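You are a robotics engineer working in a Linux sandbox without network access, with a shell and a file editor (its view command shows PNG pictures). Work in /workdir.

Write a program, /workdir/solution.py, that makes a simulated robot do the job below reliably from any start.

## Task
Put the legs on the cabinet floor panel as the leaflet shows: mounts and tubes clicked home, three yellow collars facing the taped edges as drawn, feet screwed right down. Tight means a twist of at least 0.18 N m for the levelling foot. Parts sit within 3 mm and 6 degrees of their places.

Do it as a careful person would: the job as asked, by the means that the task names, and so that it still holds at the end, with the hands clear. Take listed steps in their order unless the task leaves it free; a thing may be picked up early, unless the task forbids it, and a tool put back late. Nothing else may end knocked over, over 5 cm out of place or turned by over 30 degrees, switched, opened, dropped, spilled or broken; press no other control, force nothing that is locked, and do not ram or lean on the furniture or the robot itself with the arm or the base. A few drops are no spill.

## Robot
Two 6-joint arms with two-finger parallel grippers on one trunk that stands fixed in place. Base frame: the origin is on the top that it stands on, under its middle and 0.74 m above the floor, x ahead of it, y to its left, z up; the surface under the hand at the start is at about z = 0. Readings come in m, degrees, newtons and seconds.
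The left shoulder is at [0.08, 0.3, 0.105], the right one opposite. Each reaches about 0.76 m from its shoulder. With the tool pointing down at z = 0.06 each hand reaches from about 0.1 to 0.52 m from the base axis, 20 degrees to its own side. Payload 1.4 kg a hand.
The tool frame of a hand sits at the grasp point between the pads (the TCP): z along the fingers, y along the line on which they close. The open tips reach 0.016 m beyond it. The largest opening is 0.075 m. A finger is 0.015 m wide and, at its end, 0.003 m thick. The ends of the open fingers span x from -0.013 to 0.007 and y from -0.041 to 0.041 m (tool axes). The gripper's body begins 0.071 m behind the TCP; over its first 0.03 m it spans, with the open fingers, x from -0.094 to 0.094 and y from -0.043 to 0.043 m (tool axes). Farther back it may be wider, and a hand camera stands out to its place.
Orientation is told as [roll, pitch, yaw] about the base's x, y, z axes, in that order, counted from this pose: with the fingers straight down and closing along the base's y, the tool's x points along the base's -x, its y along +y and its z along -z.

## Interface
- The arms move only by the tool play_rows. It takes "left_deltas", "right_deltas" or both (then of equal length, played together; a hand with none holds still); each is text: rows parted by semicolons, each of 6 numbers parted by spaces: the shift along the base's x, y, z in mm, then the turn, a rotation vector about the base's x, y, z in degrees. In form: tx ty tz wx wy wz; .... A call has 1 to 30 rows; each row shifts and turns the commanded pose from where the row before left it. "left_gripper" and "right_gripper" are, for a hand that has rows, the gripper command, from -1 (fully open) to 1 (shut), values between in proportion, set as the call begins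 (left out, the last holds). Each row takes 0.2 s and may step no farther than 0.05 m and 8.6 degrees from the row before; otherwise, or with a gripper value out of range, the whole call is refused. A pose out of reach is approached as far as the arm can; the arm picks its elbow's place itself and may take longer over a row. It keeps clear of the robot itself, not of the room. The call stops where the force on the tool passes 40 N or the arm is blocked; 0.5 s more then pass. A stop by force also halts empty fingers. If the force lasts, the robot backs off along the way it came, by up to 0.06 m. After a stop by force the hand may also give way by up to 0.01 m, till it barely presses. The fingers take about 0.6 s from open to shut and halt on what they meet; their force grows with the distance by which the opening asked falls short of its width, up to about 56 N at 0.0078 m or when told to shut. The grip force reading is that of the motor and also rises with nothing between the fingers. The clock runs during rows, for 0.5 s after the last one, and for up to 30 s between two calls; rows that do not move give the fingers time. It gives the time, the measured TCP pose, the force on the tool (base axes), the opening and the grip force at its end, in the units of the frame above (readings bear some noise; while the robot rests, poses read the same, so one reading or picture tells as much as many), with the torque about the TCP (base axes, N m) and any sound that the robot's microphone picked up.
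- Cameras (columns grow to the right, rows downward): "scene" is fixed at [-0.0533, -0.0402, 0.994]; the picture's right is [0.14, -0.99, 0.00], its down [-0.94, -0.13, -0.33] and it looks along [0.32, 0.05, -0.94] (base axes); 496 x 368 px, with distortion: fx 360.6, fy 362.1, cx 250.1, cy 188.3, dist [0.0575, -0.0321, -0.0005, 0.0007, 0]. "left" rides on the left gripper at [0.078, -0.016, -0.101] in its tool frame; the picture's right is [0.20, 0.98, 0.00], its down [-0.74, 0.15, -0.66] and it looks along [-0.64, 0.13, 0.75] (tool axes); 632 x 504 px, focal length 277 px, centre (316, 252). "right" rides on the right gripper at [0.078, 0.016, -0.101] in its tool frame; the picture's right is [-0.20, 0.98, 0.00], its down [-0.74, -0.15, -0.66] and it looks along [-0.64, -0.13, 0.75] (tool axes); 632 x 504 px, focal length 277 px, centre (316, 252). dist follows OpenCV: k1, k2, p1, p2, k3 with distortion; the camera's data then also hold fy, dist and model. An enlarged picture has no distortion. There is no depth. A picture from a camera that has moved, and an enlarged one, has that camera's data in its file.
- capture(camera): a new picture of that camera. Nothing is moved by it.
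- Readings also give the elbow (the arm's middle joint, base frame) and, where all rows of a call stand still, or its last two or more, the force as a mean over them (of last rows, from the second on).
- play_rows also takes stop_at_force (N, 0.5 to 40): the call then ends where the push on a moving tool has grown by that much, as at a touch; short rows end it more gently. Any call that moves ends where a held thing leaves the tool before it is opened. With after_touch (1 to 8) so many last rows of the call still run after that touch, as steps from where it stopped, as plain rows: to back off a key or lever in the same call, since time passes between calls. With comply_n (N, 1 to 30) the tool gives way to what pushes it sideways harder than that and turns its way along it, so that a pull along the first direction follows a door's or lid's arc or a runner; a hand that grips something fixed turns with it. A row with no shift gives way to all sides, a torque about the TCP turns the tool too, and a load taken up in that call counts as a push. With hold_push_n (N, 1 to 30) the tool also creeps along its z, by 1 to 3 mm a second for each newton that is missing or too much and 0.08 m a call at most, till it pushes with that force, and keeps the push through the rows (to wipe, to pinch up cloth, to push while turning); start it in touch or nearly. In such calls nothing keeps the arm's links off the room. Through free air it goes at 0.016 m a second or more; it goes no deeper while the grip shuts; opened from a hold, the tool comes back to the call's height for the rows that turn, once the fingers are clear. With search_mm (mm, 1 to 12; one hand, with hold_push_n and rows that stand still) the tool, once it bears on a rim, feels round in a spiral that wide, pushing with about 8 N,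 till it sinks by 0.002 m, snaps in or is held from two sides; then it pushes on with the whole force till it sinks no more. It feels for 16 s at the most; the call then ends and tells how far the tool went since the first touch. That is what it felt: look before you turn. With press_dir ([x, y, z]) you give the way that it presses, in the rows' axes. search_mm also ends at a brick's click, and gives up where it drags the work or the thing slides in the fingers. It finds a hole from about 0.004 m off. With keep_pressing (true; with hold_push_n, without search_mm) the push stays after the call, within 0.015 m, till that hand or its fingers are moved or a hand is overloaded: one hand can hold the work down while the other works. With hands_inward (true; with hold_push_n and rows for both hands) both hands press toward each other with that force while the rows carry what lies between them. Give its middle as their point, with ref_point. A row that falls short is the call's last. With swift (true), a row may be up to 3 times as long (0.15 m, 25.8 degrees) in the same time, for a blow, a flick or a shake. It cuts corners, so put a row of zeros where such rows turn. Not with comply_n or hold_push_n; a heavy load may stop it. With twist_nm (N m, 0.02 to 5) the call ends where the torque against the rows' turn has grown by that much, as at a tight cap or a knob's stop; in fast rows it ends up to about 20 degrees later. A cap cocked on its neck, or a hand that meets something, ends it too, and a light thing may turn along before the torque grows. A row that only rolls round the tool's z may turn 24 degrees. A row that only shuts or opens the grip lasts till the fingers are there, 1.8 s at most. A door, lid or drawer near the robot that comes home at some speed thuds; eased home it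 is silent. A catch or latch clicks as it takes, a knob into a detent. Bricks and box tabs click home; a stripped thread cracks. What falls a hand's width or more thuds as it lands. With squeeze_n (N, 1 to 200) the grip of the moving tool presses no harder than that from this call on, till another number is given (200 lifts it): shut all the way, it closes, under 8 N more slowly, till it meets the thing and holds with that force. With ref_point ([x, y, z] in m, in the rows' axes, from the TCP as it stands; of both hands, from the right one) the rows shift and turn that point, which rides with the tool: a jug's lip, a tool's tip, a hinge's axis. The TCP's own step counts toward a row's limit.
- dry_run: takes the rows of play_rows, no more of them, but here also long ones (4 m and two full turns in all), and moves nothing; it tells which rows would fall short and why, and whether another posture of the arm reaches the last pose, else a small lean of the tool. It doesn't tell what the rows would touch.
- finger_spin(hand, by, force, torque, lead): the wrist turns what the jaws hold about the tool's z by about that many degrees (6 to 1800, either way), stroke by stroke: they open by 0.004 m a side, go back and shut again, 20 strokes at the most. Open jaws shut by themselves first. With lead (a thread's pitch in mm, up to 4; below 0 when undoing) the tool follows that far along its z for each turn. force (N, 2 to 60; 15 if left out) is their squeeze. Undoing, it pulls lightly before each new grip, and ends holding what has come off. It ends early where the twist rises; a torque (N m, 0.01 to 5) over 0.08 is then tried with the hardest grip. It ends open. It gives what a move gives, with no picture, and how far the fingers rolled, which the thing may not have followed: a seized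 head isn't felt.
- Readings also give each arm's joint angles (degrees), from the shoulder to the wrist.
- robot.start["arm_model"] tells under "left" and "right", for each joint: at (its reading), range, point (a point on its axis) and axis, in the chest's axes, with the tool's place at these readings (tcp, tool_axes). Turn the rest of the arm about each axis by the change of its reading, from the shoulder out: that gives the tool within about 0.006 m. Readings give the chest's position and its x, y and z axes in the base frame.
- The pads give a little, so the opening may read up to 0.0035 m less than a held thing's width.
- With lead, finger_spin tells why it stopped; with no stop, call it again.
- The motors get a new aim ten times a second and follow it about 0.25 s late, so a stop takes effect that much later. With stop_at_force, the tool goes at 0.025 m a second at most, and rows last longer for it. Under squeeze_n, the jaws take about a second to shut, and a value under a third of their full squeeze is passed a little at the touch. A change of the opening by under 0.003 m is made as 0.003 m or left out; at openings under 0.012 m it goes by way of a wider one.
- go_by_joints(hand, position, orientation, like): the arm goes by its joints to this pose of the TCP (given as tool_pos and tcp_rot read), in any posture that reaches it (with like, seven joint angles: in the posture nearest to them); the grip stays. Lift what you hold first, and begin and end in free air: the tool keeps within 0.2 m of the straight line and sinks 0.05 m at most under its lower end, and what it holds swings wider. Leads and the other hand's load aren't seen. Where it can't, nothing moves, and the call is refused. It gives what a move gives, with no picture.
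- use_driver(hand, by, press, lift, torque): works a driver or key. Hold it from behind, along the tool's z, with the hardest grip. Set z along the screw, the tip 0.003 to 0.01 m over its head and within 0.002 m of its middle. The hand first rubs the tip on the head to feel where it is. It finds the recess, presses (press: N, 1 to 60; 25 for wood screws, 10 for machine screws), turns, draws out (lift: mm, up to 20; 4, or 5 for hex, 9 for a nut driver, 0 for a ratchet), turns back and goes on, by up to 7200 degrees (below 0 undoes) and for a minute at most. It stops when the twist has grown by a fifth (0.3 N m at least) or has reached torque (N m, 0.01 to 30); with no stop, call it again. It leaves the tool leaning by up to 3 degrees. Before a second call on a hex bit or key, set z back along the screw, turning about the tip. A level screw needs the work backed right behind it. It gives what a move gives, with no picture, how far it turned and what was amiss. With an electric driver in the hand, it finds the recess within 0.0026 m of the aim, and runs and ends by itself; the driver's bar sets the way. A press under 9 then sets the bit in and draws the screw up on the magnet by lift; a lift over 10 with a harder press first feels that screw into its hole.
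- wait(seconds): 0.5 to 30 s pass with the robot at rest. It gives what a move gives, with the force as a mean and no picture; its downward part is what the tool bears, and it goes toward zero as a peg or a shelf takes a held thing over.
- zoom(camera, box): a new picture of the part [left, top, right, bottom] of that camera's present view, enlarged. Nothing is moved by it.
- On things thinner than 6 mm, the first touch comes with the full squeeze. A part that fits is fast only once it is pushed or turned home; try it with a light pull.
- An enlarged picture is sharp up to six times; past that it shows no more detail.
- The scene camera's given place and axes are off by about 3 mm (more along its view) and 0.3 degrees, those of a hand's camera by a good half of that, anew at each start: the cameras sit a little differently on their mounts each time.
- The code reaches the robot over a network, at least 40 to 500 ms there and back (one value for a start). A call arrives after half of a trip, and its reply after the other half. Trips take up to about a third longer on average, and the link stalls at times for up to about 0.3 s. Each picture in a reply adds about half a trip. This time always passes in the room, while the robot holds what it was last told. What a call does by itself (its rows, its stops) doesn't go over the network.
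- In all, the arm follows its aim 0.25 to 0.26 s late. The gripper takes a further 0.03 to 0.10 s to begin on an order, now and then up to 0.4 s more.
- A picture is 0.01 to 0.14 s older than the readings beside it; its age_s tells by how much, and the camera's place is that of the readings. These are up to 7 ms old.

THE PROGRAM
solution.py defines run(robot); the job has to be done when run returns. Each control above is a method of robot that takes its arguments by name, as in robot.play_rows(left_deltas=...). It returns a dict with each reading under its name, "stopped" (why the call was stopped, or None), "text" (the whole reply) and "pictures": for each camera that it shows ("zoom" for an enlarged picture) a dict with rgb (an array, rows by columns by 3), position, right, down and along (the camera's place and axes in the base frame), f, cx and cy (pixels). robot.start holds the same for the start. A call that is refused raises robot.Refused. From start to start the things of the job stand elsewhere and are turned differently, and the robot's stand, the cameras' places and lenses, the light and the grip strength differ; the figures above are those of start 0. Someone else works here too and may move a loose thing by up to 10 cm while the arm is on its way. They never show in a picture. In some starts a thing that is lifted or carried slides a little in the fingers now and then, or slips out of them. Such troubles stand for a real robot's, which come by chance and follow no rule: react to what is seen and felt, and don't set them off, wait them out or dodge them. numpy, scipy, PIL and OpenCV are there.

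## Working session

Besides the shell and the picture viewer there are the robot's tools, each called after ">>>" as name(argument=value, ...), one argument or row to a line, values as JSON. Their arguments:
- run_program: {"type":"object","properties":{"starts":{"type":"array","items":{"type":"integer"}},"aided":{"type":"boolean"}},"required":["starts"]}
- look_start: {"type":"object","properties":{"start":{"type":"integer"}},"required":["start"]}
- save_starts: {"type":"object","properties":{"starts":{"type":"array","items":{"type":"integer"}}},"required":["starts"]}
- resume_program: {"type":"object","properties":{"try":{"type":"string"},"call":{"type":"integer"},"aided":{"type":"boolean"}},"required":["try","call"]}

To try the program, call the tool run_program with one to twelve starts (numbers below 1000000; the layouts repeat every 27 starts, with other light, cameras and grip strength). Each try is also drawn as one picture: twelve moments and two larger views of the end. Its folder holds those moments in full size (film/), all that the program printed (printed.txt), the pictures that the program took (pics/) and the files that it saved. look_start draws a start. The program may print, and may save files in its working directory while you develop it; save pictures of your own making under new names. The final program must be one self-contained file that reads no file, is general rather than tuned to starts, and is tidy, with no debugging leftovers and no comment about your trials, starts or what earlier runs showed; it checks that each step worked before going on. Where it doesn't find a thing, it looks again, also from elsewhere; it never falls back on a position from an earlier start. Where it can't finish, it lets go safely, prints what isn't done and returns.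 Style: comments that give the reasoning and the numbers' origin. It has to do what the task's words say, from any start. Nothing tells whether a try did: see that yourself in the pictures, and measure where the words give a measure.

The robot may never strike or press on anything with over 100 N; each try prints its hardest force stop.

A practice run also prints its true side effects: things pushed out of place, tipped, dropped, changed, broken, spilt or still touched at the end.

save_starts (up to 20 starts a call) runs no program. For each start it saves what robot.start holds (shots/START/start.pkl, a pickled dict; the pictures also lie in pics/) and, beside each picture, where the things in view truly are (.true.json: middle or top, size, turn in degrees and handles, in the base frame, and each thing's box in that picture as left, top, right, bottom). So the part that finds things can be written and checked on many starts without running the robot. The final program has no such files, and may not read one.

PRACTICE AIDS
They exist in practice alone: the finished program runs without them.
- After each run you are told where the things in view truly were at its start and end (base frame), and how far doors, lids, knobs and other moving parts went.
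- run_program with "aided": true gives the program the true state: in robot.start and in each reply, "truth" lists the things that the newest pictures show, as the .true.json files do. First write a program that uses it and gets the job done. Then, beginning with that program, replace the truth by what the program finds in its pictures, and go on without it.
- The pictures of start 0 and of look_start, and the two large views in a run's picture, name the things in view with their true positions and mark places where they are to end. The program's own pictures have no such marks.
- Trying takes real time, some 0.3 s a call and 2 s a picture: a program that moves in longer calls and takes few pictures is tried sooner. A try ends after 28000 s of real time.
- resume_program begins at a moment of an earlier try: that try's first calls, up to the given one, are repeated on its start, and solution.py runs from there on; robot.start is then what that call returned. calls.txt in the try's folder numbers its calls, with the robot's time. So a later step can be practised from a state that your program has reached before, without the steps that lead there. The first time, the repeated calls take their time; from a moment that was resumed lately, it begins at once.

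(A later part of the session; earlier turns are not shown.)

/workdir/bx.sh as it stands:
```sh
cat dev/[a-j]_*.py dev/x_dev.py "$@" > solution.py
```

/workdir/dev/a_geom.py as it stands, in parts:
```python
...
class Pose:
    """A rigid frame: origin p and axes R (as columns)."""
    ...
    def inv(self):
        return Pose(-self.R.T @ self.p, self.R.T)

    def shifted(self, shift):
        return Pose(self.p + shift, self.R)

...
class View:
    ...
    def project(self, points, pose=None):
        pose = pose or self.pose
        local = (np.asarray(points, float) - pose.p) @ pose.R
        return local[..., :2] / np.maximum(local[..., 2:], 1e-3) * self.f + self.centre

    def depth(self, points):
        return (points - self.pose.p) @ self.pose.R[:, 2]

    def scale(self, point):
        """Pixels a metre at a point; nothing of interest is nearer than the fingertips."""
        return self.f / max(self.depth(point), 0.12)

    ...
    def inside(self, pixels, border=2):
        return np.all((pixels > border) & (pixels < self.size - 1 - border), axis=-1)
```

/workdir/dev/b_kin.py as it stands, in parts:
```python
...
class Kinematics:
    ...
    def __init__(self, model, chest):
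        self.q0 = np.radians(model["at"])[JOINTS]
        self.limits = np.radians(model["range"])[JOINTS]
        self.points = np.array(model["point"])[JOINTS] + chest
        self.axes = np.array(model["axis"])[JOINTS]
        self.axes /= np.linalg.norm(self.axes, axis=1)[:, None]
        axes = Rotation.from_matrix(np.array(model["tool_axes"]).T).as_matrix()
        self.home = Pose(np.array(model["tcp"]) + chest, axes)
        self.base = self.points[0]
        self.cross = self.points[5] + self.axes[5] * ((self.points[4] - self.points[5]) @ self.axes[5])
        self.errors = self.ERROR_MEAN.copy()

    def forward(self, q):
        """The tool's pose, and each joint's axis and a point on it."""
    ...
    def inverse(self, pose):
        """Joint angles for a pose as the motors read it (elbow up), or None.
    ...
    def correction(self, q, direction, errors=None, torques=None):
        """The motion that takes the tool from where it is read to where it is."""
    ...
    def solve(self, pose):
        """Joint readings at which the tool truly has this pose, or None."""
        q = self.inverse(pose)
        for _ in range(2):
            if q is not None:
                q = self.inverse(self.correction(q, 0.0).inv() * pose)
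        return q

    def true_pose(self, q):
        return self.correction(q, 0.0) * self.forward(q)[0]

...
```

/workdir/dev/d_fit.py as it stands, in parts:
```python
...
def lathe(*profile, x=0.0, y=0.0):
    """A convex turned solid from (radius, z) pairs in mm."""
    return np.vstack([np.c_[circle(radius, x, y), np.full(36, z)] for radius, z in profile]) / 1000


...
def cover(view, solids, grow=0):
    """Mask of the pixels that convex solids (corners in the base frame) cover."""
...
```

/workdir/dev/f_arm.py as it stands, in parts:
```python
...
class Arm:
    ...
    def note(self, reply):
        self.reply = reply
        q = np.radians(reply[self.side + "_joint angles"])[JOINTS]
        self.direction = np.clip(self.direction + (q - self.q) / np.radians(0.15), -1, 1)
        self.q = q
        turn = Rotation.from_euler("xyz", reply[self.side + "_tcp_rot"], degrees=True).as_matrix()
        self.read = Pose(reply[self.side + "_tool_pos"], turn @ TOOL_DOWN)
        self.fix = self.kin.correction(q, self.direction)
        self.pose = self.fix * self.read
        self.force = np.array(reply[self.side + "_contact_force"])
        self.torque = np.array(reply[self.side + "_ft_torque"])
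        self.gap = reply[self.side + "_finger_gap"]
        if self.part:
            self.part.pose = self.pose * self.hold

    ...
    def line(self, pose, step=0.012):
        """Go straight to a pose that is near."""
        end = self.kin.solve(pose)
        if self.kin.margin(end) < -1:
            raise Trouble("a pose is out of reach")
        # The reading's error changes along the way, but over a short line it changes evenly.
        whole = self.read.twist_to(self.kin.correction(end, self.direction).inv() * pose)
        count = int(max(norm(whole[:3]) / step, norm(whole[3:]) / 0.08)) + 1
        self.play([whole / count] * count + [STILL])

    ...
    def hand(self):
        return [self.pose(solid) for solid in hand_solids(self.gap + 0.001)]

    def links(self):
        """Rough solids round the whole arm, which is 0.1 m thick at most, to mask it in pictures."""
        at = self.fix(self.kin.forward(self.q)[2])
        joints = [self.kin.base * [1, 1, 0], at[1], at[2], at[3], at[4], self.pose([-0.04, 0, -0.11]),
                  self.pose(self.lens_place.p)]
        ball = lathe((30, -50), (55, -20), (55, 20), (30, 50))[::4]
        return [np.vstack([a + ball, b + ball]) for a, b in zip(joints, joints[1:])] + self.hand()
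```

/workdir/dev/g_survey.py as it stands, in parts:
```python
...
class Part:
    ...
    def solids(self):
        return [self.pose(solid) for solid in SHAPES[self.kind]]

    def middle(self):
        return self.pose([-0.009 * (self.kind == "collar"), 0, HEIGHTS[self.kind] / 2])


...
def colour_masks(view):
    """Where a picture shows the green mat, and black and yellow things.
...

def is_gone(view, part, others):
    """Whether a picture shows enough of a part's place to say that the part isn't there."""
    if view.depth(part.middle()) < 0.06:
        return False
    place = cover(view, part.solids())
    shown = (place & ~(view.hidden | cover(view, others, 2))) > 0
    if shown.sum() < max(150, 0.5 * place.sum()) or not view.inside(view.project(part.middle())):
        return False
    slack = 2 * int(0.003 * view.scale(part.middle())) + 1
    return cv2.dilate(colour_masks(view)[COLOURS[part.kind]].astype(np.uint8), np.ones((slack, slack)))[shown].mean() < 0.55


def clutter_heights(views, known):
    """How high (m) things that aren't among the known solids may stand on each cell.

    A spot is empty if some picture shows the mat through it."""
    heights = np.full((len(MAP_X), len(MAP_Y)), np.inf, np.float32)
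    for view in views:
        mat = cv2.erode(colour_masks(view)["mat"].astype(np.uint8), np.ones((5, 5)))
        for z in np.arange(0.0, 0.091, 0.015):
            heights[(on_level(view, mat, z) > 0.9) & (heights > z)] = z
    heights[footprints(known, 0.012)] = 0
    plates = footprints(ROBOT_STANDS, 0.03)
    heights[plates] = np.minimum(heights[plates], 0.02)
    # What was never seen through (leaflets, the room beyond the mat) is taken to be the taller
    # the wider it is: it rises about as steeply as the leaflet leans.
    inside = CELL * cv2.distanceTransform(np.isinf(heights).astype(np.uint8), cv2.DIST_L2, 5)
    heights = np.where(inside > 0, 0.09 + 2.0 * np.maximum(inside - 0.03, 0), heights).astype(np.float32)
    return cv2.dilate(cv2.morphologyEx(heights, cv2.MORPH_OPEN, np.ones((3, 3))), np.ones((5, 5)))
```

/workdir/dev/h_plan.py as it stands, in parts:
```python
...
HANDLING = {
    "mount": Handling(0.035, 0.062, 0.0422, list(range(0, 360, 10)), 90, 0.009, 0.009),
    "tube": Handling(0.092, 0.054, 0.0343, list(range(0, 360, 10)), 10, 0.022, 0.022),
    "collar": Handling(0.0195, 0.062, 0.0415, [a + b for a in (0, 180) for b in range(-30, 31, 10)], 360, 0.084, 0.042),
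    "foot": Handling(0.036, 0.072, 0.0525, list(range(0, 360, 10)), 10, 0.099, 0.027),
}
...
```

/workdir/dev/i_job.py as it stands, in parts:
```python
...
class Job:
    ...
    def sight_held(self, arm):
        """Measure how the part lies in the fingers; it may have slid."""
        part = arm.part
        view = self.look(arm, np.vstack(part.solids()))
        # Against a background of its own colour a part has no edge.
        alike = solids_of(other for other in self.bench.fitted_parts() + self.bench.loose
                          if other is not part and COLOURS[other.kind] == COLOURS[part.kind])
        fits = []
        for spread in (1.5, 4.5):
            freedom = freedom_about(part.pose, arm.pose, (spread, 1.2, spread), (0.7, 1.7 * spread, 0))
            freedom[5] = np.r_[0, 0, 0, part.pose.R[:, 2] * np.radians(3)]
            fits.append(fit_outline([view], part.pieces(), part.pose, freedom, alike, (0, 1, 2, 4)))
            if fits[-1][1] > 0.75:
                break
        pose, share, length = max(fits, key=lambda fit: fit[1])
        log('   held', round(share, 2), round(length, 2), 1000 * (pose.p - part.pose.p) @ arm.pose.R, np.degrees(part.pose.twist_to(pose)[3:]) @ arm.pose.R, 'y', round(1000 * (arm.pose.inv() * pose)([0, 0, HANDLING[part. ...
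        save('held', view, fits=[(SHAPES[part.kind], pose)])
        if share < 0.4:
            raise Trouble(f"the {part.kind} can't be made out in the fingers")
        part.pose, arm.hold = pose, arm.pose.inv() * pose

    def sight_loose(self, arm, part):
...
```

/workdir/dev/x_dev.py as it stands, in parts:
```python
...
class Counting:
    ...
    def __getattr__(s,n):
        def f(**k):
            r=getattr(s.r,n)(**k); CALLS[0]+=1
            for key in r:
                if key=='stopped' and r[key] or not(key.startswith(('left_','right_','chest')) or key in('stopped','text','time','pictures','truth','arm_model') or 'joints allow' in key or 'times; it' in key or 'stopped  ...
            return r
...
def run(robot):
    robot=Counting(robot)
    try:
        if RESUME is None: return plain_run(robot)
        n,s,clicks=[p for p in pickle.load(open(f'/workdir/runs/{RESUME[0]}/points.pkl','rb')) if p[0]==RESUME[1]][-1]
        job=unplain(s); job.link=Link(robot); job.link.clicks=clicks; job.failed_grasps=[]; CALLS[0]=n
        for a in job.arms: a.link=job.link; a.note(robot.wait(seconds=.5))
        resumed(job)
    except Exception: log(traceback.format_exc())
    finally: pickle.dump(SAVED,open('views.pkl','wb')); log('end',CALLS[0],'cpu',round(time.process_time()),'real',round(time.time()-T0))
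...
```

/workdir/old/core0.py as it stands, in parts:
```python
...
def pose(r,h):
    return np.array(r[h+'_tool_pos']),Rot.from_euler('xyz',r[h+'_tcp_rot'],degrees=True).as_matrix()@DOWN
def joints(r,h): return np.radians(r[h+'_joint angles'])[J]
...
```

View /workdir/v/a.png

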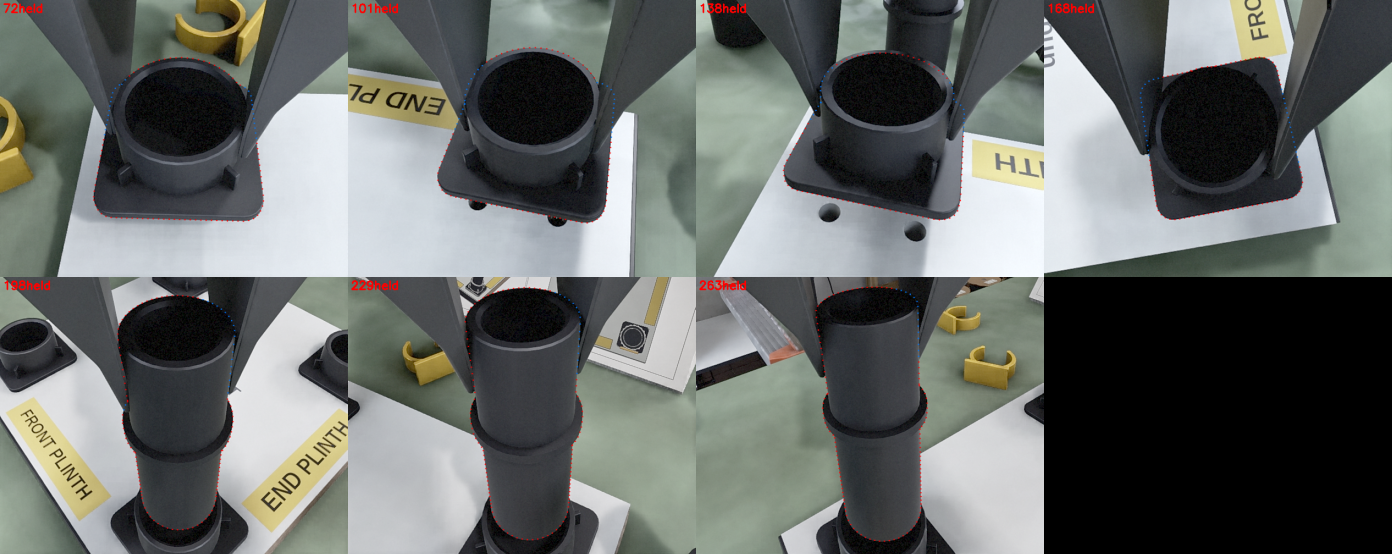

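```bash
cd /workdir && python3 - <<'E'
import re
def sub(f,a,b,n=1):
    s=open(f).read(); assert s.count(a)>=1,(f,a); open(f,'w').write(s.replace(a,b) if n==0 else s.replace(a,b,n))
open('ed.py','w').write('''def sub(f,a,b):
    f='/workdir/dev/'+f+'.py'; s=open(f).read(); assert s.count(a)==1,(f,s.count(a),a); open(f,'w').write(s.replace(a,b))
def between(f,a,b,new):
    f='/workdir/dev/'+f+'.py'; s=open(f).read(); assert s.count(a)==1,(f,s.count(a),a); i=s.index(a); j=s.index(b,i+1) if b else len(s); open(f,'w').write(s[:i]+new+s[j:])
''')
from ed import *
between('g_survey','def is_gone(','def clutter_heights','''def is_gone(view, part, others):
    """Whether a picture shows bare mat in a part's place. Glare, or an arm in the way, proves nothing."""
    if view.depth(part.middle()) < 0.06 or not view.inside(view.project(part.middle())):
        return False
    place = cover(view, part.solids())
    shown = (place & ~(view.hidden | cover(view, others, 2))) > 0
    if shown.sum() < max(150, 0.4 * place.sum()):
        return False
    slack = 2 * int(0.003 * view.scale(part.middle())) + 1
    bare = cv2.erode(colour_masks(view)["mat"].astype(np.uint8), np.ones((slack, slack)))
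    return bare[shown].mean() > 0.35


''')
sub('b_kin','''        self.errors = self.ERROR_MEAN.copy()
''','''        self.errors = self.ERROR_MEAN.copy()
        self.jaws = Pose()    # the middle between the pads lies up to 2.5 mm beside the TCP that is read
''')
sub('b_kin','''        q = self.inverse(pose)
        for _ in range(2):''','''        pose = pose * self.jaws.inv()
        q = self.inverse(pose)
        for _ in range(2):''')
sub('b_kin','return self.correction(q, 0.0) * self.forward(q)[0]','return self.correction(q, 0.0) * self.forward(q)[0] * self.jaws')
sub('f_arm','self.pose = self.fix * self.read\n','self.pose = self.fix * self.read * self.kin.jaws\n')
sub('f_arm','self.kin.correction(end, self.direction).inv() * pose)','self.kin.correction(end, self.direction).inv() * pose * self.kin.jaws.inv())')
sub('f_arm','''        joints = [self.kin.base * [1, 1, 0], at[1], at[2], at[3], at[4], self.pose([-0.04, 0, -0.11]),
                  self.pose(self.lens_place.p)]
        ball = lathe((30, -50), (55, -20), (55, 20), (30, 50))[::4]
        return [np.vstack([a + ball, b + ball]) for a, b in zip(joints, joints[1:])] + self.hand()''','''        joints = [self.kin.base * [1, 1, 0], at[1], at[2], at[3], at[4], self.pose([-0.04, 0, -0.11]),
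                  self.pose(self.lens_place.p)]
        ball = lathe((30, -50), (55, -20), (55, 20), (30, 50))[::4]
        # The forearm is cranked: it begins 0.06 m beside the elbow's axis.
        balls = [joint + ball * (1.8 if i == 2 else 1.0) for i, joint in enumerate(joints)]
        return [np.vstack(pair) for pair in zip(balls, balls[1:])] + self.hand()''')
sub('i_job','''        part.pose, arm.hold = pose, arm.pose.inv() * pose
''','''        if share > 0.8:    # the part's axis marks the middle between the pads
            beside = (arm.pose.inv() * pose)([0, 0, HANDLING[part.kind].grasp])[1]
            arm.kin.jaws = arm.kin.jaws.shifted([0, 0.5 * np.clip(beside, -0.003, 0.003), 0])
            arm.note(arm.reply)
        part.pose, arm.hold = pose, arm.pose.inv() * pose
''')
sub('x_dev',"key in('stopped','text'","key in('taken','stopped','text'")
sub('x_dev',"for a in job.arms: a.link=job.link; a.note","for a in job.arms: a.link=job.link; vars(a.kin).setdefault('jaws',Pose()); a.note")
E
cat > rs.sh <<'E'
echo "RESUME=('$1',$2)" > dev/r.py; shift; shift; sh bx.sh dev/r.py "$@"
E
sh rs.sh 019_start0 280
```

```text
(no output)
```

>>> resume_program(
  try="019_start0",
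  call=280,
)

```text
start 0: the program ran to its end; ended at 1904 s after 949 calls; force stops 0; side effects: none; picture: runs/020_start0/film.png
truly, at the start (base frame, m): cabinet floor panel middle [0.29, 0.059, 0.009], turned -91.0 degrees; plinth collar middle [0.395, 0.244, 0.012], turned -62.0 degrees; plinth collar middle [0.449, 0.342, 0.012], turned -95.0 degrees; plinth collar middle [0.487, 0.123, 0.012], turned -31.0 degrees; leg mount middle [0.197, 0.241, 0.018], turned -85.0 degrees; leg tube middle [0.374, -0.122, 0.052], turned -87.0 degrees; levelling foot middle [0.104, -0.063, 0.021], turned -75.0 degrees; leg mount middle [0.163, 0.356, 0.018], turned -104.0 degrees; leg tube middle [0.382, -0.211, 0.052], turned -77.0 degrees; levelling foot middle [0.182, -0.191, 0.021], turned -87.0 degrees; leg mount middle [0.292, 0.246, 0.018], turned -81.0 degrees; leg tube middle [0.502, -0.155, 0.052], turned -104.0 degrees; levelling foot middle [0.278, -0.144, 0.021], turned -61.0 degrees; leg mount middle [0.286, 0.344, 0.018], turned -104.0 degrees; leg tube middle [0.485, -0.247, 0.052], turned -69.0 degrees; levelling foot middle [0.297, -0.257, 0.021], turned -83.0 degrees
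truly, at the end (base frame, m): cabinet floor panel middle [0.292, 0.06, 0.009], turned -91.0 degrees; plinth collar middle [0.197, -0.03, 0.096], turned -93.0 degrees; plinth collar middle [0.2, 0.154, 0.096], turned -91.0 degrees; plinth collar middle [0.379, -0.043, 0.098], turned -5.0 degrees; leg mount middle [0.383, 0.151, 0.027], turned -92.0 degrees; leg tube middle [0.383, 0.151, 0.074], turned -59.0 degrees; levelling foot middle [0.207, 0.154, 0.121], turned -8.0 degrees; leg mount middle [0.207, 0.154, 0.027], turned 179.0 degrees; leg tube middle [0.203, -0.03, 0.074], turned -30.0 degrees; levelling foot middle [0.383, 0.151, 0.121], turned -37.0 degrees; leg mount middle [0.203, -0.03, 0.027], turned 179.0 degrees; leg tube middle [0.207, 0.154, 0.074], turned -49.0 degrees; levelling foot middle [0.203, -0.03, 0.121], turned -31.0 degrees; leg mount middle [0.379, -0.033, 0.028], turned 87.0 degrees; leg tube middle [0.379, -0.033, 0.075], turned -38.0 degrees; levelling foot middle [0.379, -0.033, 0.122], turned 15.0 degrees
Looking again: stopped in row 3 (right hand): the arm was blocked (hand on something outside); the commanded pose is now the measured one.
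Looking again: stopped in row 3 (right hand): the arm was blocked (hand on something outside); the commanded pose is now the measured one.
```

```bash
cd /workdir; cut -c1-170 runs/020_start0/log.txt | head -330
```

```text
@ 282 cpu 1 real 372
@ 282 cpu 1 real 372
MOVE tube 1 left 1.5 [ 367.77 -130.24   -1.13] lean 30 t 422.1
   loose 1.0 0.27 [-0.49 -0.2   0.54] 1.3
   grip 0.0347 [ 2.8 -2.3  0.8] [ 0.11  1.28 -0.02]
   held 0.88 0.16 [ 2.1   1.15 -1.33] [-1.04  1.19  1.98] y -1.9
   panel 0.98 0.79 [-1.44  0.25 -0.02] 0.2
   aim (0, 0) [ 0.36  0.7  25.  ]
   sunk 14 [ 0.85  0.02 17.97] [ 0.2 -1.2  3.5]
   aim (1.5, 0) [ 1.7  -0.75 25.  ]
   sunk 34 [ 0.32 -0.35  0.63] [-0.4  0.3  5.1]
      press 8 [-1.   0.9 11.2] 113.2 7
      press 16 [-0.1 -0.6 19.4] 111.7 7
   ! 320 heard : snap
      press 22 [-0.9  0.3 21.4] 104.6 8
   home -1.7 [-2.1  0.1  6.3] 8
@ 322 cpu 2 real 435
@ 322 cpu 2 real 435
MOVE collar 2 left 0.6 [395.72 239.63   1.41] lean 15 t 478.2
   loose 0.84 0.29 [-1.09 -0.75  0.86] 0.0
   grip 0.0422 [-0.7 -0.4 -0.4] [-1.23 -0.4   0.58]
   held 0.69 0.21 [-1.45 -0.87  0.87] [ 0.27 -2.24  0.71] y -0.84
   panel 1.0 1.22 [ 0.73 -0.54 -0.17] 0.2
   aim (0, 0) [-0.04 -0.56 44.7 ]
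   sunk 49 [-0.34  1.04  1.82] [ 1.5 -3.2  6.3]
   home 1.7 [ 1.5 -3.2  6.3] 8
@ 356 cpu 5 real 483
MOVE collar 0 right 3.2 [483.97 119.94   1.87] lean 42 t 430.5
   loose 0.91 0.26 [-0.6   0.57 -1.3 ] 0.1
   grip 0.0425 [0.9 1.1 0.7] [ 1.51 -0.4   0.53]
   held 0.94 0.17 [ 3.37 -1.67  0.11] [ 3.9  -0.28  3.73] y -1.52
   panel 0.99 0.83 [-1.31  0.76 -0.7 ] -0.05
   aim (0, 0) [-0.04  0.61 43.39]
   sunk 54 [ 0.82 -1.13 -0.19] [0.2 0.3 6.2]
   home -0.9 [0.2 0.3 6.2] 8
@ 393 cpu 8 real 541
MOVE collar None left 5.9 [453.09 334.39  -0.87] lean 42 t 528.4
   loose 0.99 0.27 [-3.3  -0.53  2.71] -0.7
   grip 0.0425 [-1.2  0.7  0. ] [-0.13 -0.21  0.21]
   held 0.99 0.16 [ 0.64 -0.62  0.55] [-3.21 -0.64 -3.3 ] y -0.69
@ 415 cpu 20 real 589
MOVE collar 3 left 0.3 [287.07 240.87   0.  ] lean 8 t 615.1
   loose 0.95 0.3 [-0.08 -1.41  0.96] -1.1
   grip 0.0428 [0.8 0.2 0.3] [ 0.03 -1.15  1.31]
   held 0.59 0.21 [-1.05 -0.09  1.65] [-0.51 -1.37 -0.73] y -0.23
   panel 0.88 1.76 [ 2.12 -0.89 -0.55] -0.27
   aim (0, 0) [-0.69  0.89 44.07]
   sunk 54 [ 0.78  0.99 -0.41] [ 1.9 -1.5  7. ]
   home -1.0 [ 1.9 -1.5  7. ] 8
@ 448 cpu 22 real 641
@ 448 cpu 22 real 641
MOVE foot 2 right 0.4 [ 270.69 -151.96   -0.13] lean 15 t 589.9
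   loose 0.92 0.18 [-0.27 -0.13 -0.09] -2.0
   grip 0.053 [0.2 0.8 0.8] [-0.15 -0.14  0.5 ]
   held 0.77 0.08 [-0.41 -1.35  0.72] [ 0.05 -0.72 -0.14] y -1.3
   panel 0.8 2.24 [ 0.36  0.23 -1.  ] 0.02
   aim (0, 0) [ 0.29  1.76 30.96]
   ! 478 heard : pop
   sunk 24 [ 0.11  0.79 10.27] [0.6 0.3 3.6]
   home 9.3 [0.6 0.3 3.6] 7
   ! 479 heard : snap
@ 479 cpu 29 real 687
   stance right 15 60 0.5
   panel 0.83 2.44 [-0.19  0.32 -0.76] -0.14
   fitted foot 0.91 0.13 [-0.17  0.17 10.28] 28.3
   stroke 0 True [-0.6 -2.1 -0.3] [ 0.   -0.01  0.06] [-1.14 -0.4  42.6 ] 8
   stroke 1 True [-0.8 -3.1  0.2] [0.25 0.04 0.03] [-3.07 -0.38 43.86] 8
   stroke 2 True [-0.6 -1.6  2. ] [0.11 0.01 0.05] [-1.74 -0.29 42.89] 8
   stroke 3 True [-1.6 -1.   2.1] [0.07 0.01 0.06] [-1.09  0.08 43.14] 8
   panel 0.76 2.21 [ 0.74 -0.42 -0.37] 0.24
   fitted foot 1.0 0.09 [-0.33  0.3   7.42] 28.1
   stroke 4 True [-1.6 -1.5  2.6] [-0.06 -0.04  0.08] [-2.54 -0.57 42.66] 8
   stroke 5 True [-0.5 -2.3 -0.9] [0.26 0.05 0.07] [-3.42 -0.06 42.76] 8
   stroke 6 True [-1.5 -1.7  2.2] [ 0.01 -0.03  0.04] [-2.32 -0.99 41.55] 8
   stroke 7 True [-1.1 -2.2  1.2] [ 0.21 -0.01  0.03] [-3.05 -0.55 40.7 ] 8
   panel 0.76 2.16 [ 1.68 -0.61 -0.43] -0.08
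   fitted foot 0.98 0.09 [-0.45  0.35  4.62] 26.0
   stroke 8 True [-1.5 -2.3  1.5] [0.15 0.   0.06] [-4.37 -0.56 40.11] 8
   stroke 9 True [-1.1 -0.8  3.2] [ 0.02 -0.06  0.03] [-3.08 -0.06 41.22] 8
   stroke 10 True [-1.7 -1.4  0.3] [ 0.14 -0.05  0.04] [-2.65 -0.27 38.58] 8
   stroke 11 True [-1.2 -2.7  0.8] [0.3  0.01 0.06] [-4.86 -0.36 37.9 ] 8
   panel 0.75 2.09 [ 0.63 -0.25 -0.65] 0.2
   fitted foot 0.98 0.09 [-0.53  0.29  1.96] 26.5
   stroke 12 True [-1.6 -1.6  3. ] [ 0.04 -0.06  0.05] [-3.35 -0.03 37.05] 8
   ! 584 stopped : stopped in row 7 (right hand): the torque grew by the amount asked; the commanded pose is now the measured one
   stroke 13 False [-0.4  0.1  0.3] [-0.03 -0.09 -0.12] [-2.84 -0.95 38.31] 8
      tighten [-0.01 -0.11  0.25] [-1.3 -0.7  0.3] -122.7
      tighten [-0.05 -0.17  0.31] [-0.6 -0.7  0.1] -125.2
      tighten [-0.07 -0.21  0.36] [-0.5  0.5  0.1] -127.7
      tighten [-0.06 -0.03  0.33] [-0.2 -0.7 -0.2] -130.9
      tighten [-0.13 -0.09  0.43] [ 0.1 -0.5  0. ] -133.6
   panel 0.88 2.12 [ 0.6  -0.38 -0.31] -0.1
   fitted foot 0.98 0.09 [-0.65  0.29  0.72] 31.2
@ 592 cpu 32 real 975
MOVE foot 3 left 0.4 [ 96.73 -70.58  -0.48] lean 8 t 667.3
   loose 0.86 0.17 [ 0.76 -0.42  0.32] -0.1
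   grip 0.053 [ 0.2 -0.7  1.6] [-0.2   0.3   1.08]
   held 0.75 0.06 [ 0.32 -0.48 -1.14] [0.25 0.26 0.32] y -0.35
   panel 0.75 2.32 [-1.97  1.51  0.42] 0.17
   aim (0, 0) [ 0.37 -0.52 29.81]
   sunk 24 [-0.16  0.    9.21] [-0.1 -1.3  6.3]
   home 9.6 [-0.1 -1.3  6.3] 8
@ 618 cpu 37 real 1022
   stance left 8 310 0.5
   panel 0.79 2.37 [-0.07 -0.4   0.33] 0.01
   fitted foot 0.95 0.13 [-0.15 -0.18  9.17] 72.6
   stroke 0 True [-1.   1.4  2.4] [0.03 0.07 0.08] [-0.95  0.71 43.67] 8
   stroke 1 True [-1.3  0.3  3. ] [-0.01 -0.01  0.05] [-0.42  1.59 43.66] 8
   stroke 2 True [-1.9  1.3  4.1] [-0.08 -0.09  0.05] [-0.22  2.52 43.3 ] 8
   stroke 3 True [-0.6  0.1  5.5] [ 0.05 -0.01  0.11] [-0.47  1.66 41.77] 8
   panel 0.79 2.24 [-0.09  0.37 -0.15] 0.02
   fitted foot 0.96 0.1 [-0.56 -0.29  7.07] 75.3
   stroke 4 True [-1.   0.6  3.1] [-0.05 -0.05  0.05] [-0.77  1.17 43.55] 8
   stroke 5 True [ 0.7 -1.6  5.8] [-0.01  0.1   0.08] [-0.55  0.73 41.65] 8
   stroke 6 True [0.7 0.4 3.6] [0.01 0.09 0.06] [-1.28  0.35 42.47] 8
   stroke 7 True [-1.1  0.6  4. ] [0.03 0.04 0.05] [-1.12  0.61 41.45] 8
   panel 0.79 2.05 [-0.28 -0.18  0.24] -0.16
   fitted foot 0.92 0.1 [-0.58 -0.4   4.46] 75.4
   stroke 8 True [-0.5  0.1  3. ] [ 0.06 -0.07  0.05] [-0.37  1.02 39.41] 8
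   stroke 9 True [-0.6 -0.5  4.7] [0.   0.09 0.07] [-0.58  1.26 40.37] 8
   stroke 10 True [-0.1  0.2  3.3] [-0.01  0.04  0.04] [-0.38  0.71 39.45] 8
   stroke 11 True [-1.1 -0.2  5.5] [-0.01 -0.05  0.04] [ 0.04  1.48 38.57] 8
   panel 0.8 2.03 [0.84 0.7  0.15] 0.04
   fitted foot 0.9 0.1 [-0.65 -0.46  1.82] 81.6
   stroke 12 True [-0.6 -1.   0.8] [ 0.   -0.31  0.07] [-0.51  1.26 37.47] 8
   ! 732 stopped : stopped in row 7 (left hand): the torque grew by the amount asked; the commanded pose is now the measured one
   stroke 13 False [ 0.   0.2 -0.4] [ 0.07 -0.03 -0.17] [-0.94  0.62 36.98] 8
      tighten [ 0.13 -0.15  0.26] [ 0.3 -0.8  0. ] 128.7
      tighten [ 0.14 -0.24  0.32] [-2.2  0.4 -0.2] 126.3
      tighten [ 0.2  -0.27  0.29] [-0.5  0.   0.5] 123.5
      tighten [ 0.18 -0.32  0.32] [-1.  -0.7  1.9] 120.6
      tighten [ 0.02 -0.18  0.3 ] [-1.4 -0.2  1.9] 117.8
      tighten [-0.02 -0.05  0.68] [ 1.5 -1.1  1.3] 116.4
   panel 0.81 2.31 [-0.02  0.35  0.34] -0.38
   fitted foot 0.95 0.12 [-0.67 -0.5   0.56] 82.9
@ 741 cpu 40 real 1317
MOVE foot 1 left 0.7 [ 174.89 -198.86   -0.07] lean 20 t 1144.4
   loose 0.97 0.17 [ 1.31 -0.23 -0.49] -1.4
   grip 0.0527 [ 0.1 -0.6 -0.6] [-0.67  0.25 -2.57]
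   held 0.69 0.09 [ 0.67 -1.01 -0.51] [ 0.15 -0.41 -0.16] y -0.89
   panel 0.84 1.15 [-0.31  0.41  0.05] 0.17
   aim (0, 0) [ 0.2  -0.47 29.99]
   ! 768 heard : pop
   sunk 24 [ 0.4   0.6  10.06] [ 1.6 -0.5  4.6]
   home 10.1 [ 1.6 -0.5  4.6] 7
   stance left 15 330 0.2
   panel 0.86 1.28 [0.33 0.3  0.28] 0.03
      press 8 [ 1.2 -0.6 10.9] 166.1 7
      press 16 [-1.   0.8 18. ] 165.3 7
      press 22 [-0.4  0.2 23.3] 162.3 7
      press 27 [-1.1  0.2 25.8] 158.9 7
      press 31 [-0.7  1.2 28.7] 158.4 7
      press 33 [-0.2  1.  31.3] 158.2 7
      press 35 [ 0.8 -0.6 36. ] 158.1 7
   stance right 15 40 0.5
   panel 0.83 1.32 [ 1.03 -0.46 -0.02] -0.04
      press 8 [-0.2  0.1  9.7] 142.1 7
      press 16 [-1.8 -1.8 17.8] 141.0 7
      press 22 [-2.1 -3.2 21.5] 138.7 7
      press 28 [ 0.  -1.6 26.7] 134.1 7
      press 31 [-0.8 -2.6 29.7] 133.8 7
      press 33 [ 0.4 -4.5 31.5] 133.0 7
      press 35 [ 1.4 -2.2 34.8] 132.8 7
   ! 805 stopped : stopped in row 3 (right hand): the arm was blocked (hand on something outside); the commanded pose is now the measured one
   ! 805 stops so far : 1
TROUBLE stopped in row 3 (right hand): the arm was blocked (hand on something outside); the commanded pose is now the measured one
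@ 805 cpu 45 real 1430
   ! 806 stops so far : 1
   ! 807 stops so far : 1
   ! 808 stops so far : 1
   ! 809 stops so far : 1
   ! 810 stops so far : 1
   panel again [286.51  52.6   18.  ] -1.2 0.79
   ! 813 stops so far : 1
   ! 816 stops so far : 1
   ! 818 stops so far : 1
   ! 820 stops so far : 1
   ! 822 stops so far : 1
   ! 825 stops so far : 1
   ! 827 stops so far : 1
survey 1 1 [('f', 289, -264, 1)]
   stance left 15 330 0.8
   ! 829 stops so far : 1
   ! 830 stops so far : 1
   ! 831 stops so far : 1
   panel 0.85 1.3 [-0.62 -0.52  0.39] 0.05
   fitted foot 0.86 0.13 [-0.18 -0.03 10.07] 50.7
   ! 833 stops so far : 1
   ! 834 stops so far : 1
   ! 835 stops so far : 1
   ! 836 stops so far : 1
   ! 837 stops so far : 1
   ! 838 stops so far : 1
   stroke 0 True [ 2.4 -0.5  3.9] [-0.05  0.05  0.07] [-1.79  0.86 45.07] 7
   ! 839 stops so far : 1
   ! 840 stops so far : 1
   ! 841 stops so far : 1
   ! 842 stops so far : 1
   ! 843 stops so far : 1
   ! 844 stops so far : 1
   ! 845 stops so far : 1
   stroke 1 True [-2.3  1.   0.9] [-0.03  0.03  0.05] [-1.1   1.06 43.08] 7
   ! 846 stops so far : 1
   ! 847 stops so far : 1
   ! 848 stops so far : 1
   ! 849 stops so far : 1
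   ! 850 stops so far : 1
   ! 851 stops so far : 1
   ! 852 stops so far : 1
   stroke 2 True [-1.4  1.3  0.2] [-0.03  0.03  0.04] [-1.64  0.44 43.05] 7
   ! 853 stops so far : 1
   ! 854 stops so far : 1
   ! 855 stops so far : 1
   ! 856 stops so far : 1
   ! 857 stops so far : 1
   ! 858 stops so far : 1
   stroke 3 True [-1.8  1.   2.1] [0.08 0.09 0.05] [-2.24  2.28 43.27] 7
   ! 859 stops so far : 1
   panel 0.86 1.06 [0.24 0.27 1.49] -0.26
   fitted foot 0.98 0.1 [-0.05 -0.09  7.44] 52.4
   ! 861 stops so far : 1
   ! 862 stops so far : 1
   ! 863 stops so far : 1
   ! 864 stops so far : 1
   ! 865 stops so far : 1
   ! 866 stops so far : 1
   stroke 4 True [-2.2  0.2 -0.4] [ 0.   -0.04  0.02] [-0.31  3.84 41.34] 7
   ! 867 stops so far : 1
   ! 868 stops so far : 1
   ! 869 stops so far : 1
   ! 870 stops so far : 1
   ! 871 stops so far : 1
   ! 872 stops so far : 1
   ! 873 stops so far : 1
   stroke 5 True [-1.6  0.5  2. ] [0.   0.06 0.08] [-2.2   1.36 41.27] 7
   ! 874 stops so far : 1
   ! 875 stops so far : 1
   ! 876 stops so far : 1
   ! 877 stops so far : 1
   ! 878 stops so far : 1
   ! 879 stops so far : 1
   ! 880 stops so far : 1
   ! 881 stops so far : 1
   stroke 6 True [-2.1  0.2  0.9] [-0.03 -0.01  0.05] [-0.78  1.23 42.69] 7
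   ! 882 stops so far : 1
   ! 883 stops so far : 1
   ! 884 stops so far : 1
   ! 885 stops so far : 1
   ! 886 stops so far : 1
   ! 887 stops so far : 1
   stroke 7 True [-0.7  1.6  1.2] [-0.05  0.    0.02] [-0.5  -0.25 40.5 ] 7
   ! 888 stops so far : 1
   panel 0.87 1.07 [-0.19  0.46  1.57] 0.1
   fitted foot 0.98 0.1 [ 0.   -0.15  4.84] 53.3
   ! 890 stops so far : 1
   ! 891 stops so far : 1
   ! 892 stops so far : 1
   ! 893 stops so far : 1
   ! 894 stops so far : 1
   stroke 8 True [-2.7  0.7  1.4] [0.01 0.06 0.03] [-1.22  1.22 39.79] 7
   ! 895 stops so far : 1
   ! 896 stops so far : 1
   ! 897 stops so far : 1
   ! 898 stops so far : 1
   ! 899 stops so far : 1
   ! 900 stops so far : 1
   ! 901 stops so far : 1
   stroke 9 True [0.4 0.  3.3] [-0.02  0.03  0.04] [-0.89  0.38 38.11] 7
   ! 902 stops so far : 1
   ! 903 stops so far : 1
   ! 904 stops so far : 1
   ! 905 stops so far : 1
   ! 906 stops so far : 1
   ! 907 stops so far : 1
   ! 908 stops so far : 1
   ! 909 stops so far : 1
   stroke 10 True [-5.1  1.5  0.4] [ 0.02 -0.03  0.09] [ 0.36  2.34 39.  ] 7
   ! 910 stops so far : 1
   ! 911 stops so far : 1
   ! 912 stops so far : 1
   ! 913 stops so far : 1
   ! 914 stops so far : 1
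   ! 915 stops so far : 1
   ! 916 stops so far : 1
   ! 917 stops so far : 1
   stroke 11 True [-2.5  1.1  0.1] [-0.04 -0.02 -0.01] [-1.44  1.86 38.59] 7
   ! 918 stops so far : 1
   panel 0.85 1.08 [-0.53 -0.87  1.4 ] -0.2
   fitted foot 0.98 0.11 [ 0.09 -0.2   2.25] 52.0
   ! 920 stops so far : 1
   ! 921 stops so far : 1
   ! 922 stops so far : 1
   ! 923 stops so far : 1
   ! 924 stops so far : 1
   ! 925 stops so far : 1
   ! 926 stops so far : 1
   stroke 12 True [-0.4  0.   2.9] [0.03 0.08 0.08] [-1.68  1.9  36.99] 7
   ! 927 stops so far : 1
   ! 928 stops so far : 1
   ! 929 stops so far : 1
   ! 930 stops so far : 1
   ! 931 stops so far : 1
   ! 932 stops so far : 1
   ! 933 stopped : stopped in row 8 (left hand): the torque grew by the amount asked; the commanded pose is now the measured one
   ! 933 stops so far : 1
   stroke 13 False [ 1.5 -1.7  0.4] [ 0.   -0.01  0.02] [-0.57  1.21 36.71] 7
   ! 934 stops so far : 1
   ! 935 stops so far : 1
      tighten [-0.02 -0.01  0.18] [ 0.3 -0.5 -0.3] 143.9
   ! 936 stops so far : 1
      tighten [-0.03 -0.03  0.26] [-0.3  0.4  1. ] 141.5
   ! 937 stops so far : 1
      tighten [-0.07  0.    0.28] [-1.1 -0.2  0.3] 138.8
   ! 938 stops so far : 1
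      tighten [-0.03 -0.06  0.29] [-1.8 -0.7 -0.1] 135.8
   ! 939 stops so far : 1
      tighten [-0.03 -0.08  0.33] [-2.5  1.  -0.2] 132.8
   ! 940 stops so far : 1
      tighten [-0.08  0.02  0.54] [-0.1 -0.8 -0.4] 131.0
   ! 941 stops so far : 1
   panel 0.95 0.99 [ 0.12 -0.05  1.41] 0.07
   fitted foot 0.9 0.12 [ 0.   -0.15  1.08] 53.4
   stance left 15 330 0.2
   ! 943 stops so far : 1
   ! 944 stops so far : 1
   ! 945 stops so far : 1
   panel 0.86 1.35 [0.65 0.26 0.82] 0.01
   ! 947 stops so far : 1
   ! 948 stops so far : 1
   ! 949 stops so far : 1
```

View /workdir/runs/020_start0/film.png

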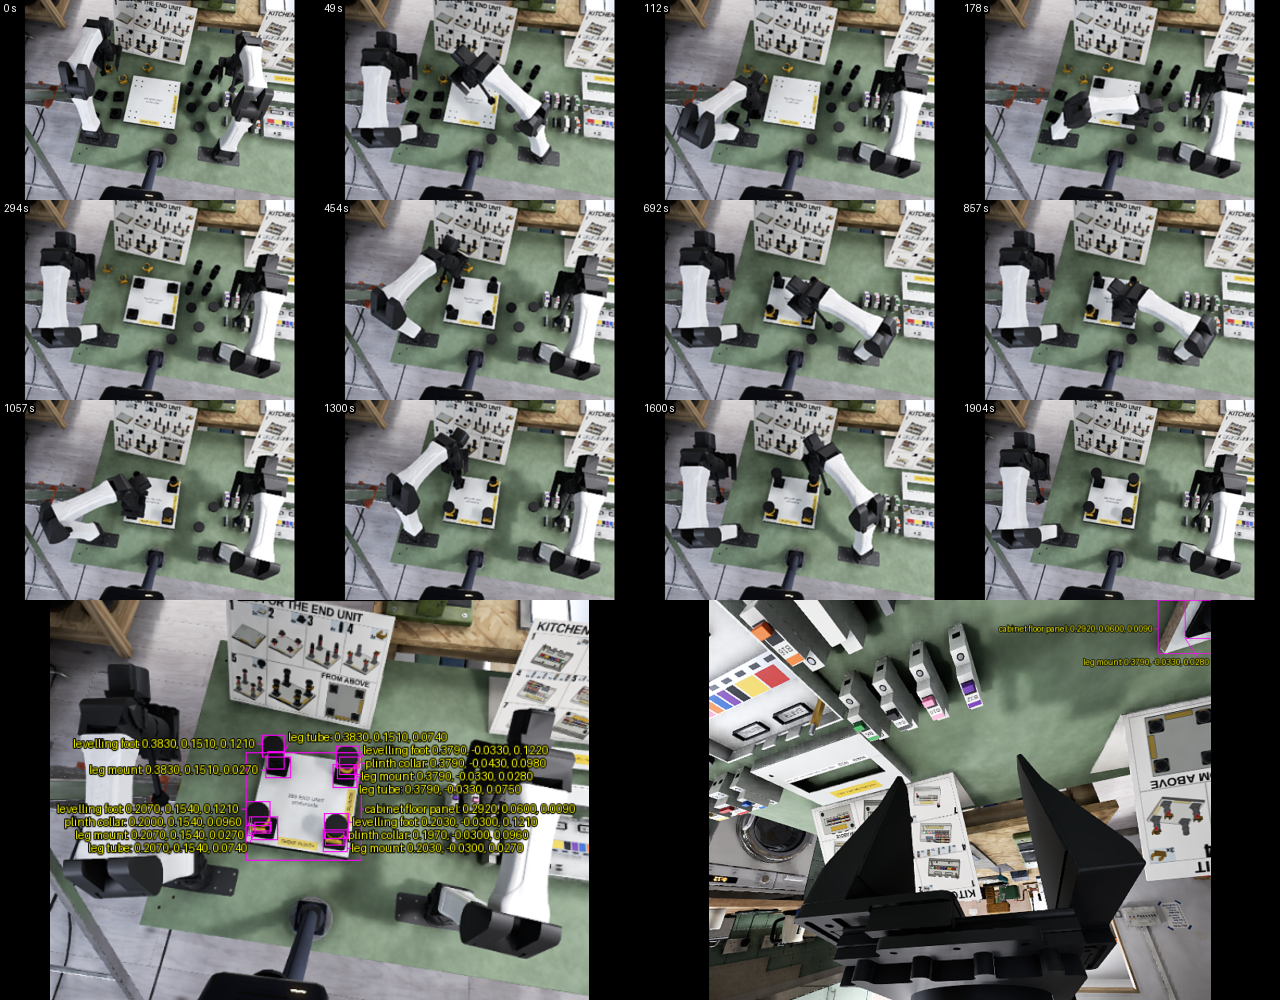

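```bash
cd /workdir && grep -v "stops so far" runs/020_start0/log.txt | cut -c1-150 | awk '/^@ 805/{f=1} f' | grep -v "stroke [0-9]* True" | tail -n +30; sed -n '474,481p;764,770p' runs/020_start0/calls.txt | cut -c1-300; tail -3 runs/020_start0/calls.txt | cut -c1-200
```

```text
      press 33 [ 0.7 -0.9 32.9] 149.3 7
      press 35 [ 1.1 -0.5 35.5] 149.2 7
   stance right 15 40 0.5
   panel 0.84 1.32 [0.68 0.14 0.04] 0.34
      press 8 [ 1.3  1.2 13.4] 142.4 7
      press 16 [-2.4 -2.8 18.1] 141.1 7
      press 22 [-2.1 -1.2 22.4] 139.4 7
      press 27 [-1.5 -1.3 26.1] 134.7 7
      press 31 [-0.7  0.3 30.4] 134.3 7
      press 33 [-0.8  0.1 33.5] 133.9 7
      press 34 [-1.9 -0.6 33.8] 133.7 7
   ! 978 stopped : stopped in row 3 (right hand): the arm was blocked (hand on something outside); the commanded pose is now the measured one
TROUBLE stopped in row 3 (right hand): the arm was blocked (hand on something outside); the commanded pose is now the measured one
@ 978 cpu 52 real 1861
   panel again [286.57  52.61  18.  ] -1.2 0.79
survey 1 1 [('f', 289, -265, 1)]
MOVE foot 0 right 1.3 [ 289.48 -264.98    0.66] lean 20 t 1545.8
   loose 0.76 0.17 [-0.02 -0.55 -0.44] 0.2
   grip 0.0527 [ 0.9  1.  -0.2] [-0.47 -0.13  0.94]
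   held 0.81 0.09 [ 0.44 -0.53  0.13] [ 0.03 -0.3   0.26] y -0.57
   panel 0.83 1.2 [-0.89  0.34 -0.33] 0.2
   aim (0, 0) [-0.08  0.18 32.42]
   ! 1028 heard : pop
   sunk 34 [ 0.23 -0.49 10.23] [1.5 1.8 5.7]
   home 9.9 [1.5 1.8 5.7] 6
   stance right 20 40 0.3
   panel 0.82 1.34 [ 0.45 -0.68 -0.13] -0.18
      press 8 [-0.2  0.  10.5] 166.3 6
      press 16 [-1.   0.5 18.1] 165.4 6
      press 22 [-2.3 -1.1 22.2] 161.0 6
      press 27 [-4.8 -1.7 26. ] 158.1 6
      press 31 [-1.9 -0.9 30.7] 157.7 6
      press 33 [-1.7 -0.8 32.9] 157.4 6
      press 34 [-0.4 -0.5 35.3] 157.5 6
   stance left 15 330 0.5
   panel 0.88 1.64 [0.53 1.05 0.44] 0.02
      press 8 [-3.8  0.8  8.9] 157.0 6
      press 16 [-2.7  1.3 17.5] 155.8 6
      press 22 [-1.2  0.2 24.3] 150.5 6
      press 27 [-0.5  0.3 28.4] 149.9 6
      press 30 [ 1.  -0.8 32.6] 149.5 6
      press 31 [-0.9  0.2 31.9] 149.2 6
      press 33 [-0.8  1.5 33.4] 149.1 6
      press 34 [-1.4  1.3 35.4] 148.8 6
   stance right 8 60 0.5
   panel 0.77 2.76 [ 0.24 -1.33 -0.25] -0.04
      press 8 [-1.9 -3.3 10.4] 157.2 6
      press 16 [-1.4 -1.  19. ] 156.7 6
      press 22 [-0.2 -0.5 23.8] 154.4 6
      press 26 [-0.9 -1.7 26.9] 152.1 6
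      press 30 [-0.3  0.4 32. ] 151.8 6
      press 31 [-0.8  0.4 31.8] 151.7 6
      press 33 [-0.6 -0.3 33.7] 151.6 6
      press 35 [-1.4 -0.6 34.6] 151.5 6
      press 36 [-0.6 -0.5 37. ] 151.4 6
   stance left 8 310 0.4
   panel 0.76 2.6 [-0.17  0.19  0.17] -0.19
      press 8 [ 0.5 -2.5 15.4] 157.2 6
      press 15 [ 0.9 -0.6 20.7] 157.0 6
      press 21 [ 1.  -0.7 23.5] 154.5 6
      press 25 [ 0.6 -0.5 27.8] 153.4 6
      press 28 [-1.1  2.3 28.2] 153.0 6
      press 31 [-0.5 -0.3 32.7] 152.9 6
      press 33 [-0.9  0.9 33.3] 152.8 6
      press 34 [ 0.8 -1.5 36.2] 152.8 6
@ 1103 cpu 62 real 2119
   stance right 20 40 1.0
   panel 0.84 1.34 [0.14 0.47 0.57] 0.08
   fitted foot 0.89 0.13 [-0.08  0.21 10.11] 96.9
   panel 0.81 1.05 [ 0.27 -0.11  0.53] 0.35
   fitted foot 1.0 0.11 [-0.44  0.07  8.13] 95.8
   panel 0.83 1.14 [0.18 0.11 0.4 ] -0.02
   fitted foot 1.0 0.12 [-0.62  0.07  5.75] 97.4
   panel 0.81 0.97 [ 0.13 -0.11  0.21] 0.01
   fitted foot 0.98 0.12 [-0.81  0.14  3.31] 96.3
   ! 1220 stopped : stopped in row 8 (right hand): the torque grew by the amount asked; the commanded pose is now the measured one
   stroke 13 False [-4.  -4.6 -0.6] [ 0.01 -0.03  0.07] [ 0.   -2.57 40.92] 8
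      tighten [ 0.06 -0.03  0.13] [ 0.3 -0.8  0.2] -146.1
      tighten [ 0.05 -0.07  0.32] [-0.4 -1.2 -0.2] -148.2
      tighten [-0.01  0.01  0.31] [ 0.2 -1.7 -0.2] -151.1
      tighten [0.   0.05 0.43] [-4.5 -3.9  0.1] -153.8
   panel 0.83 1.31 [-0.11  0.01  0.12] -0.05
   fitted foot 0.97 0.12 [-0.79  0.02  2.09] 93.4
@ 1227 cpu 65 real 2474
end 1229 cpu 65 real 2477
474 694.0 s play_rows
475 695.4 s play_rows
476 696.5 s play_rows
477 697.7 s play_rows
478 698.9 s play_rows
479 700.3 s play_rows
480 703.0 s play_rows
481 704.0 s play_rows
764 1177.2 s play_rows
765 1178.2 s play_rows
766 1179.6 s play_rows
767 1180.8 s play_rows
768 1182.0 s play_rows
769 1183.2 s play_rows
770 1185.0 s play_rows
1227 1898.9 s capture
1228 1900.3 s play_rows
1229 1903.7 s play_rows
```

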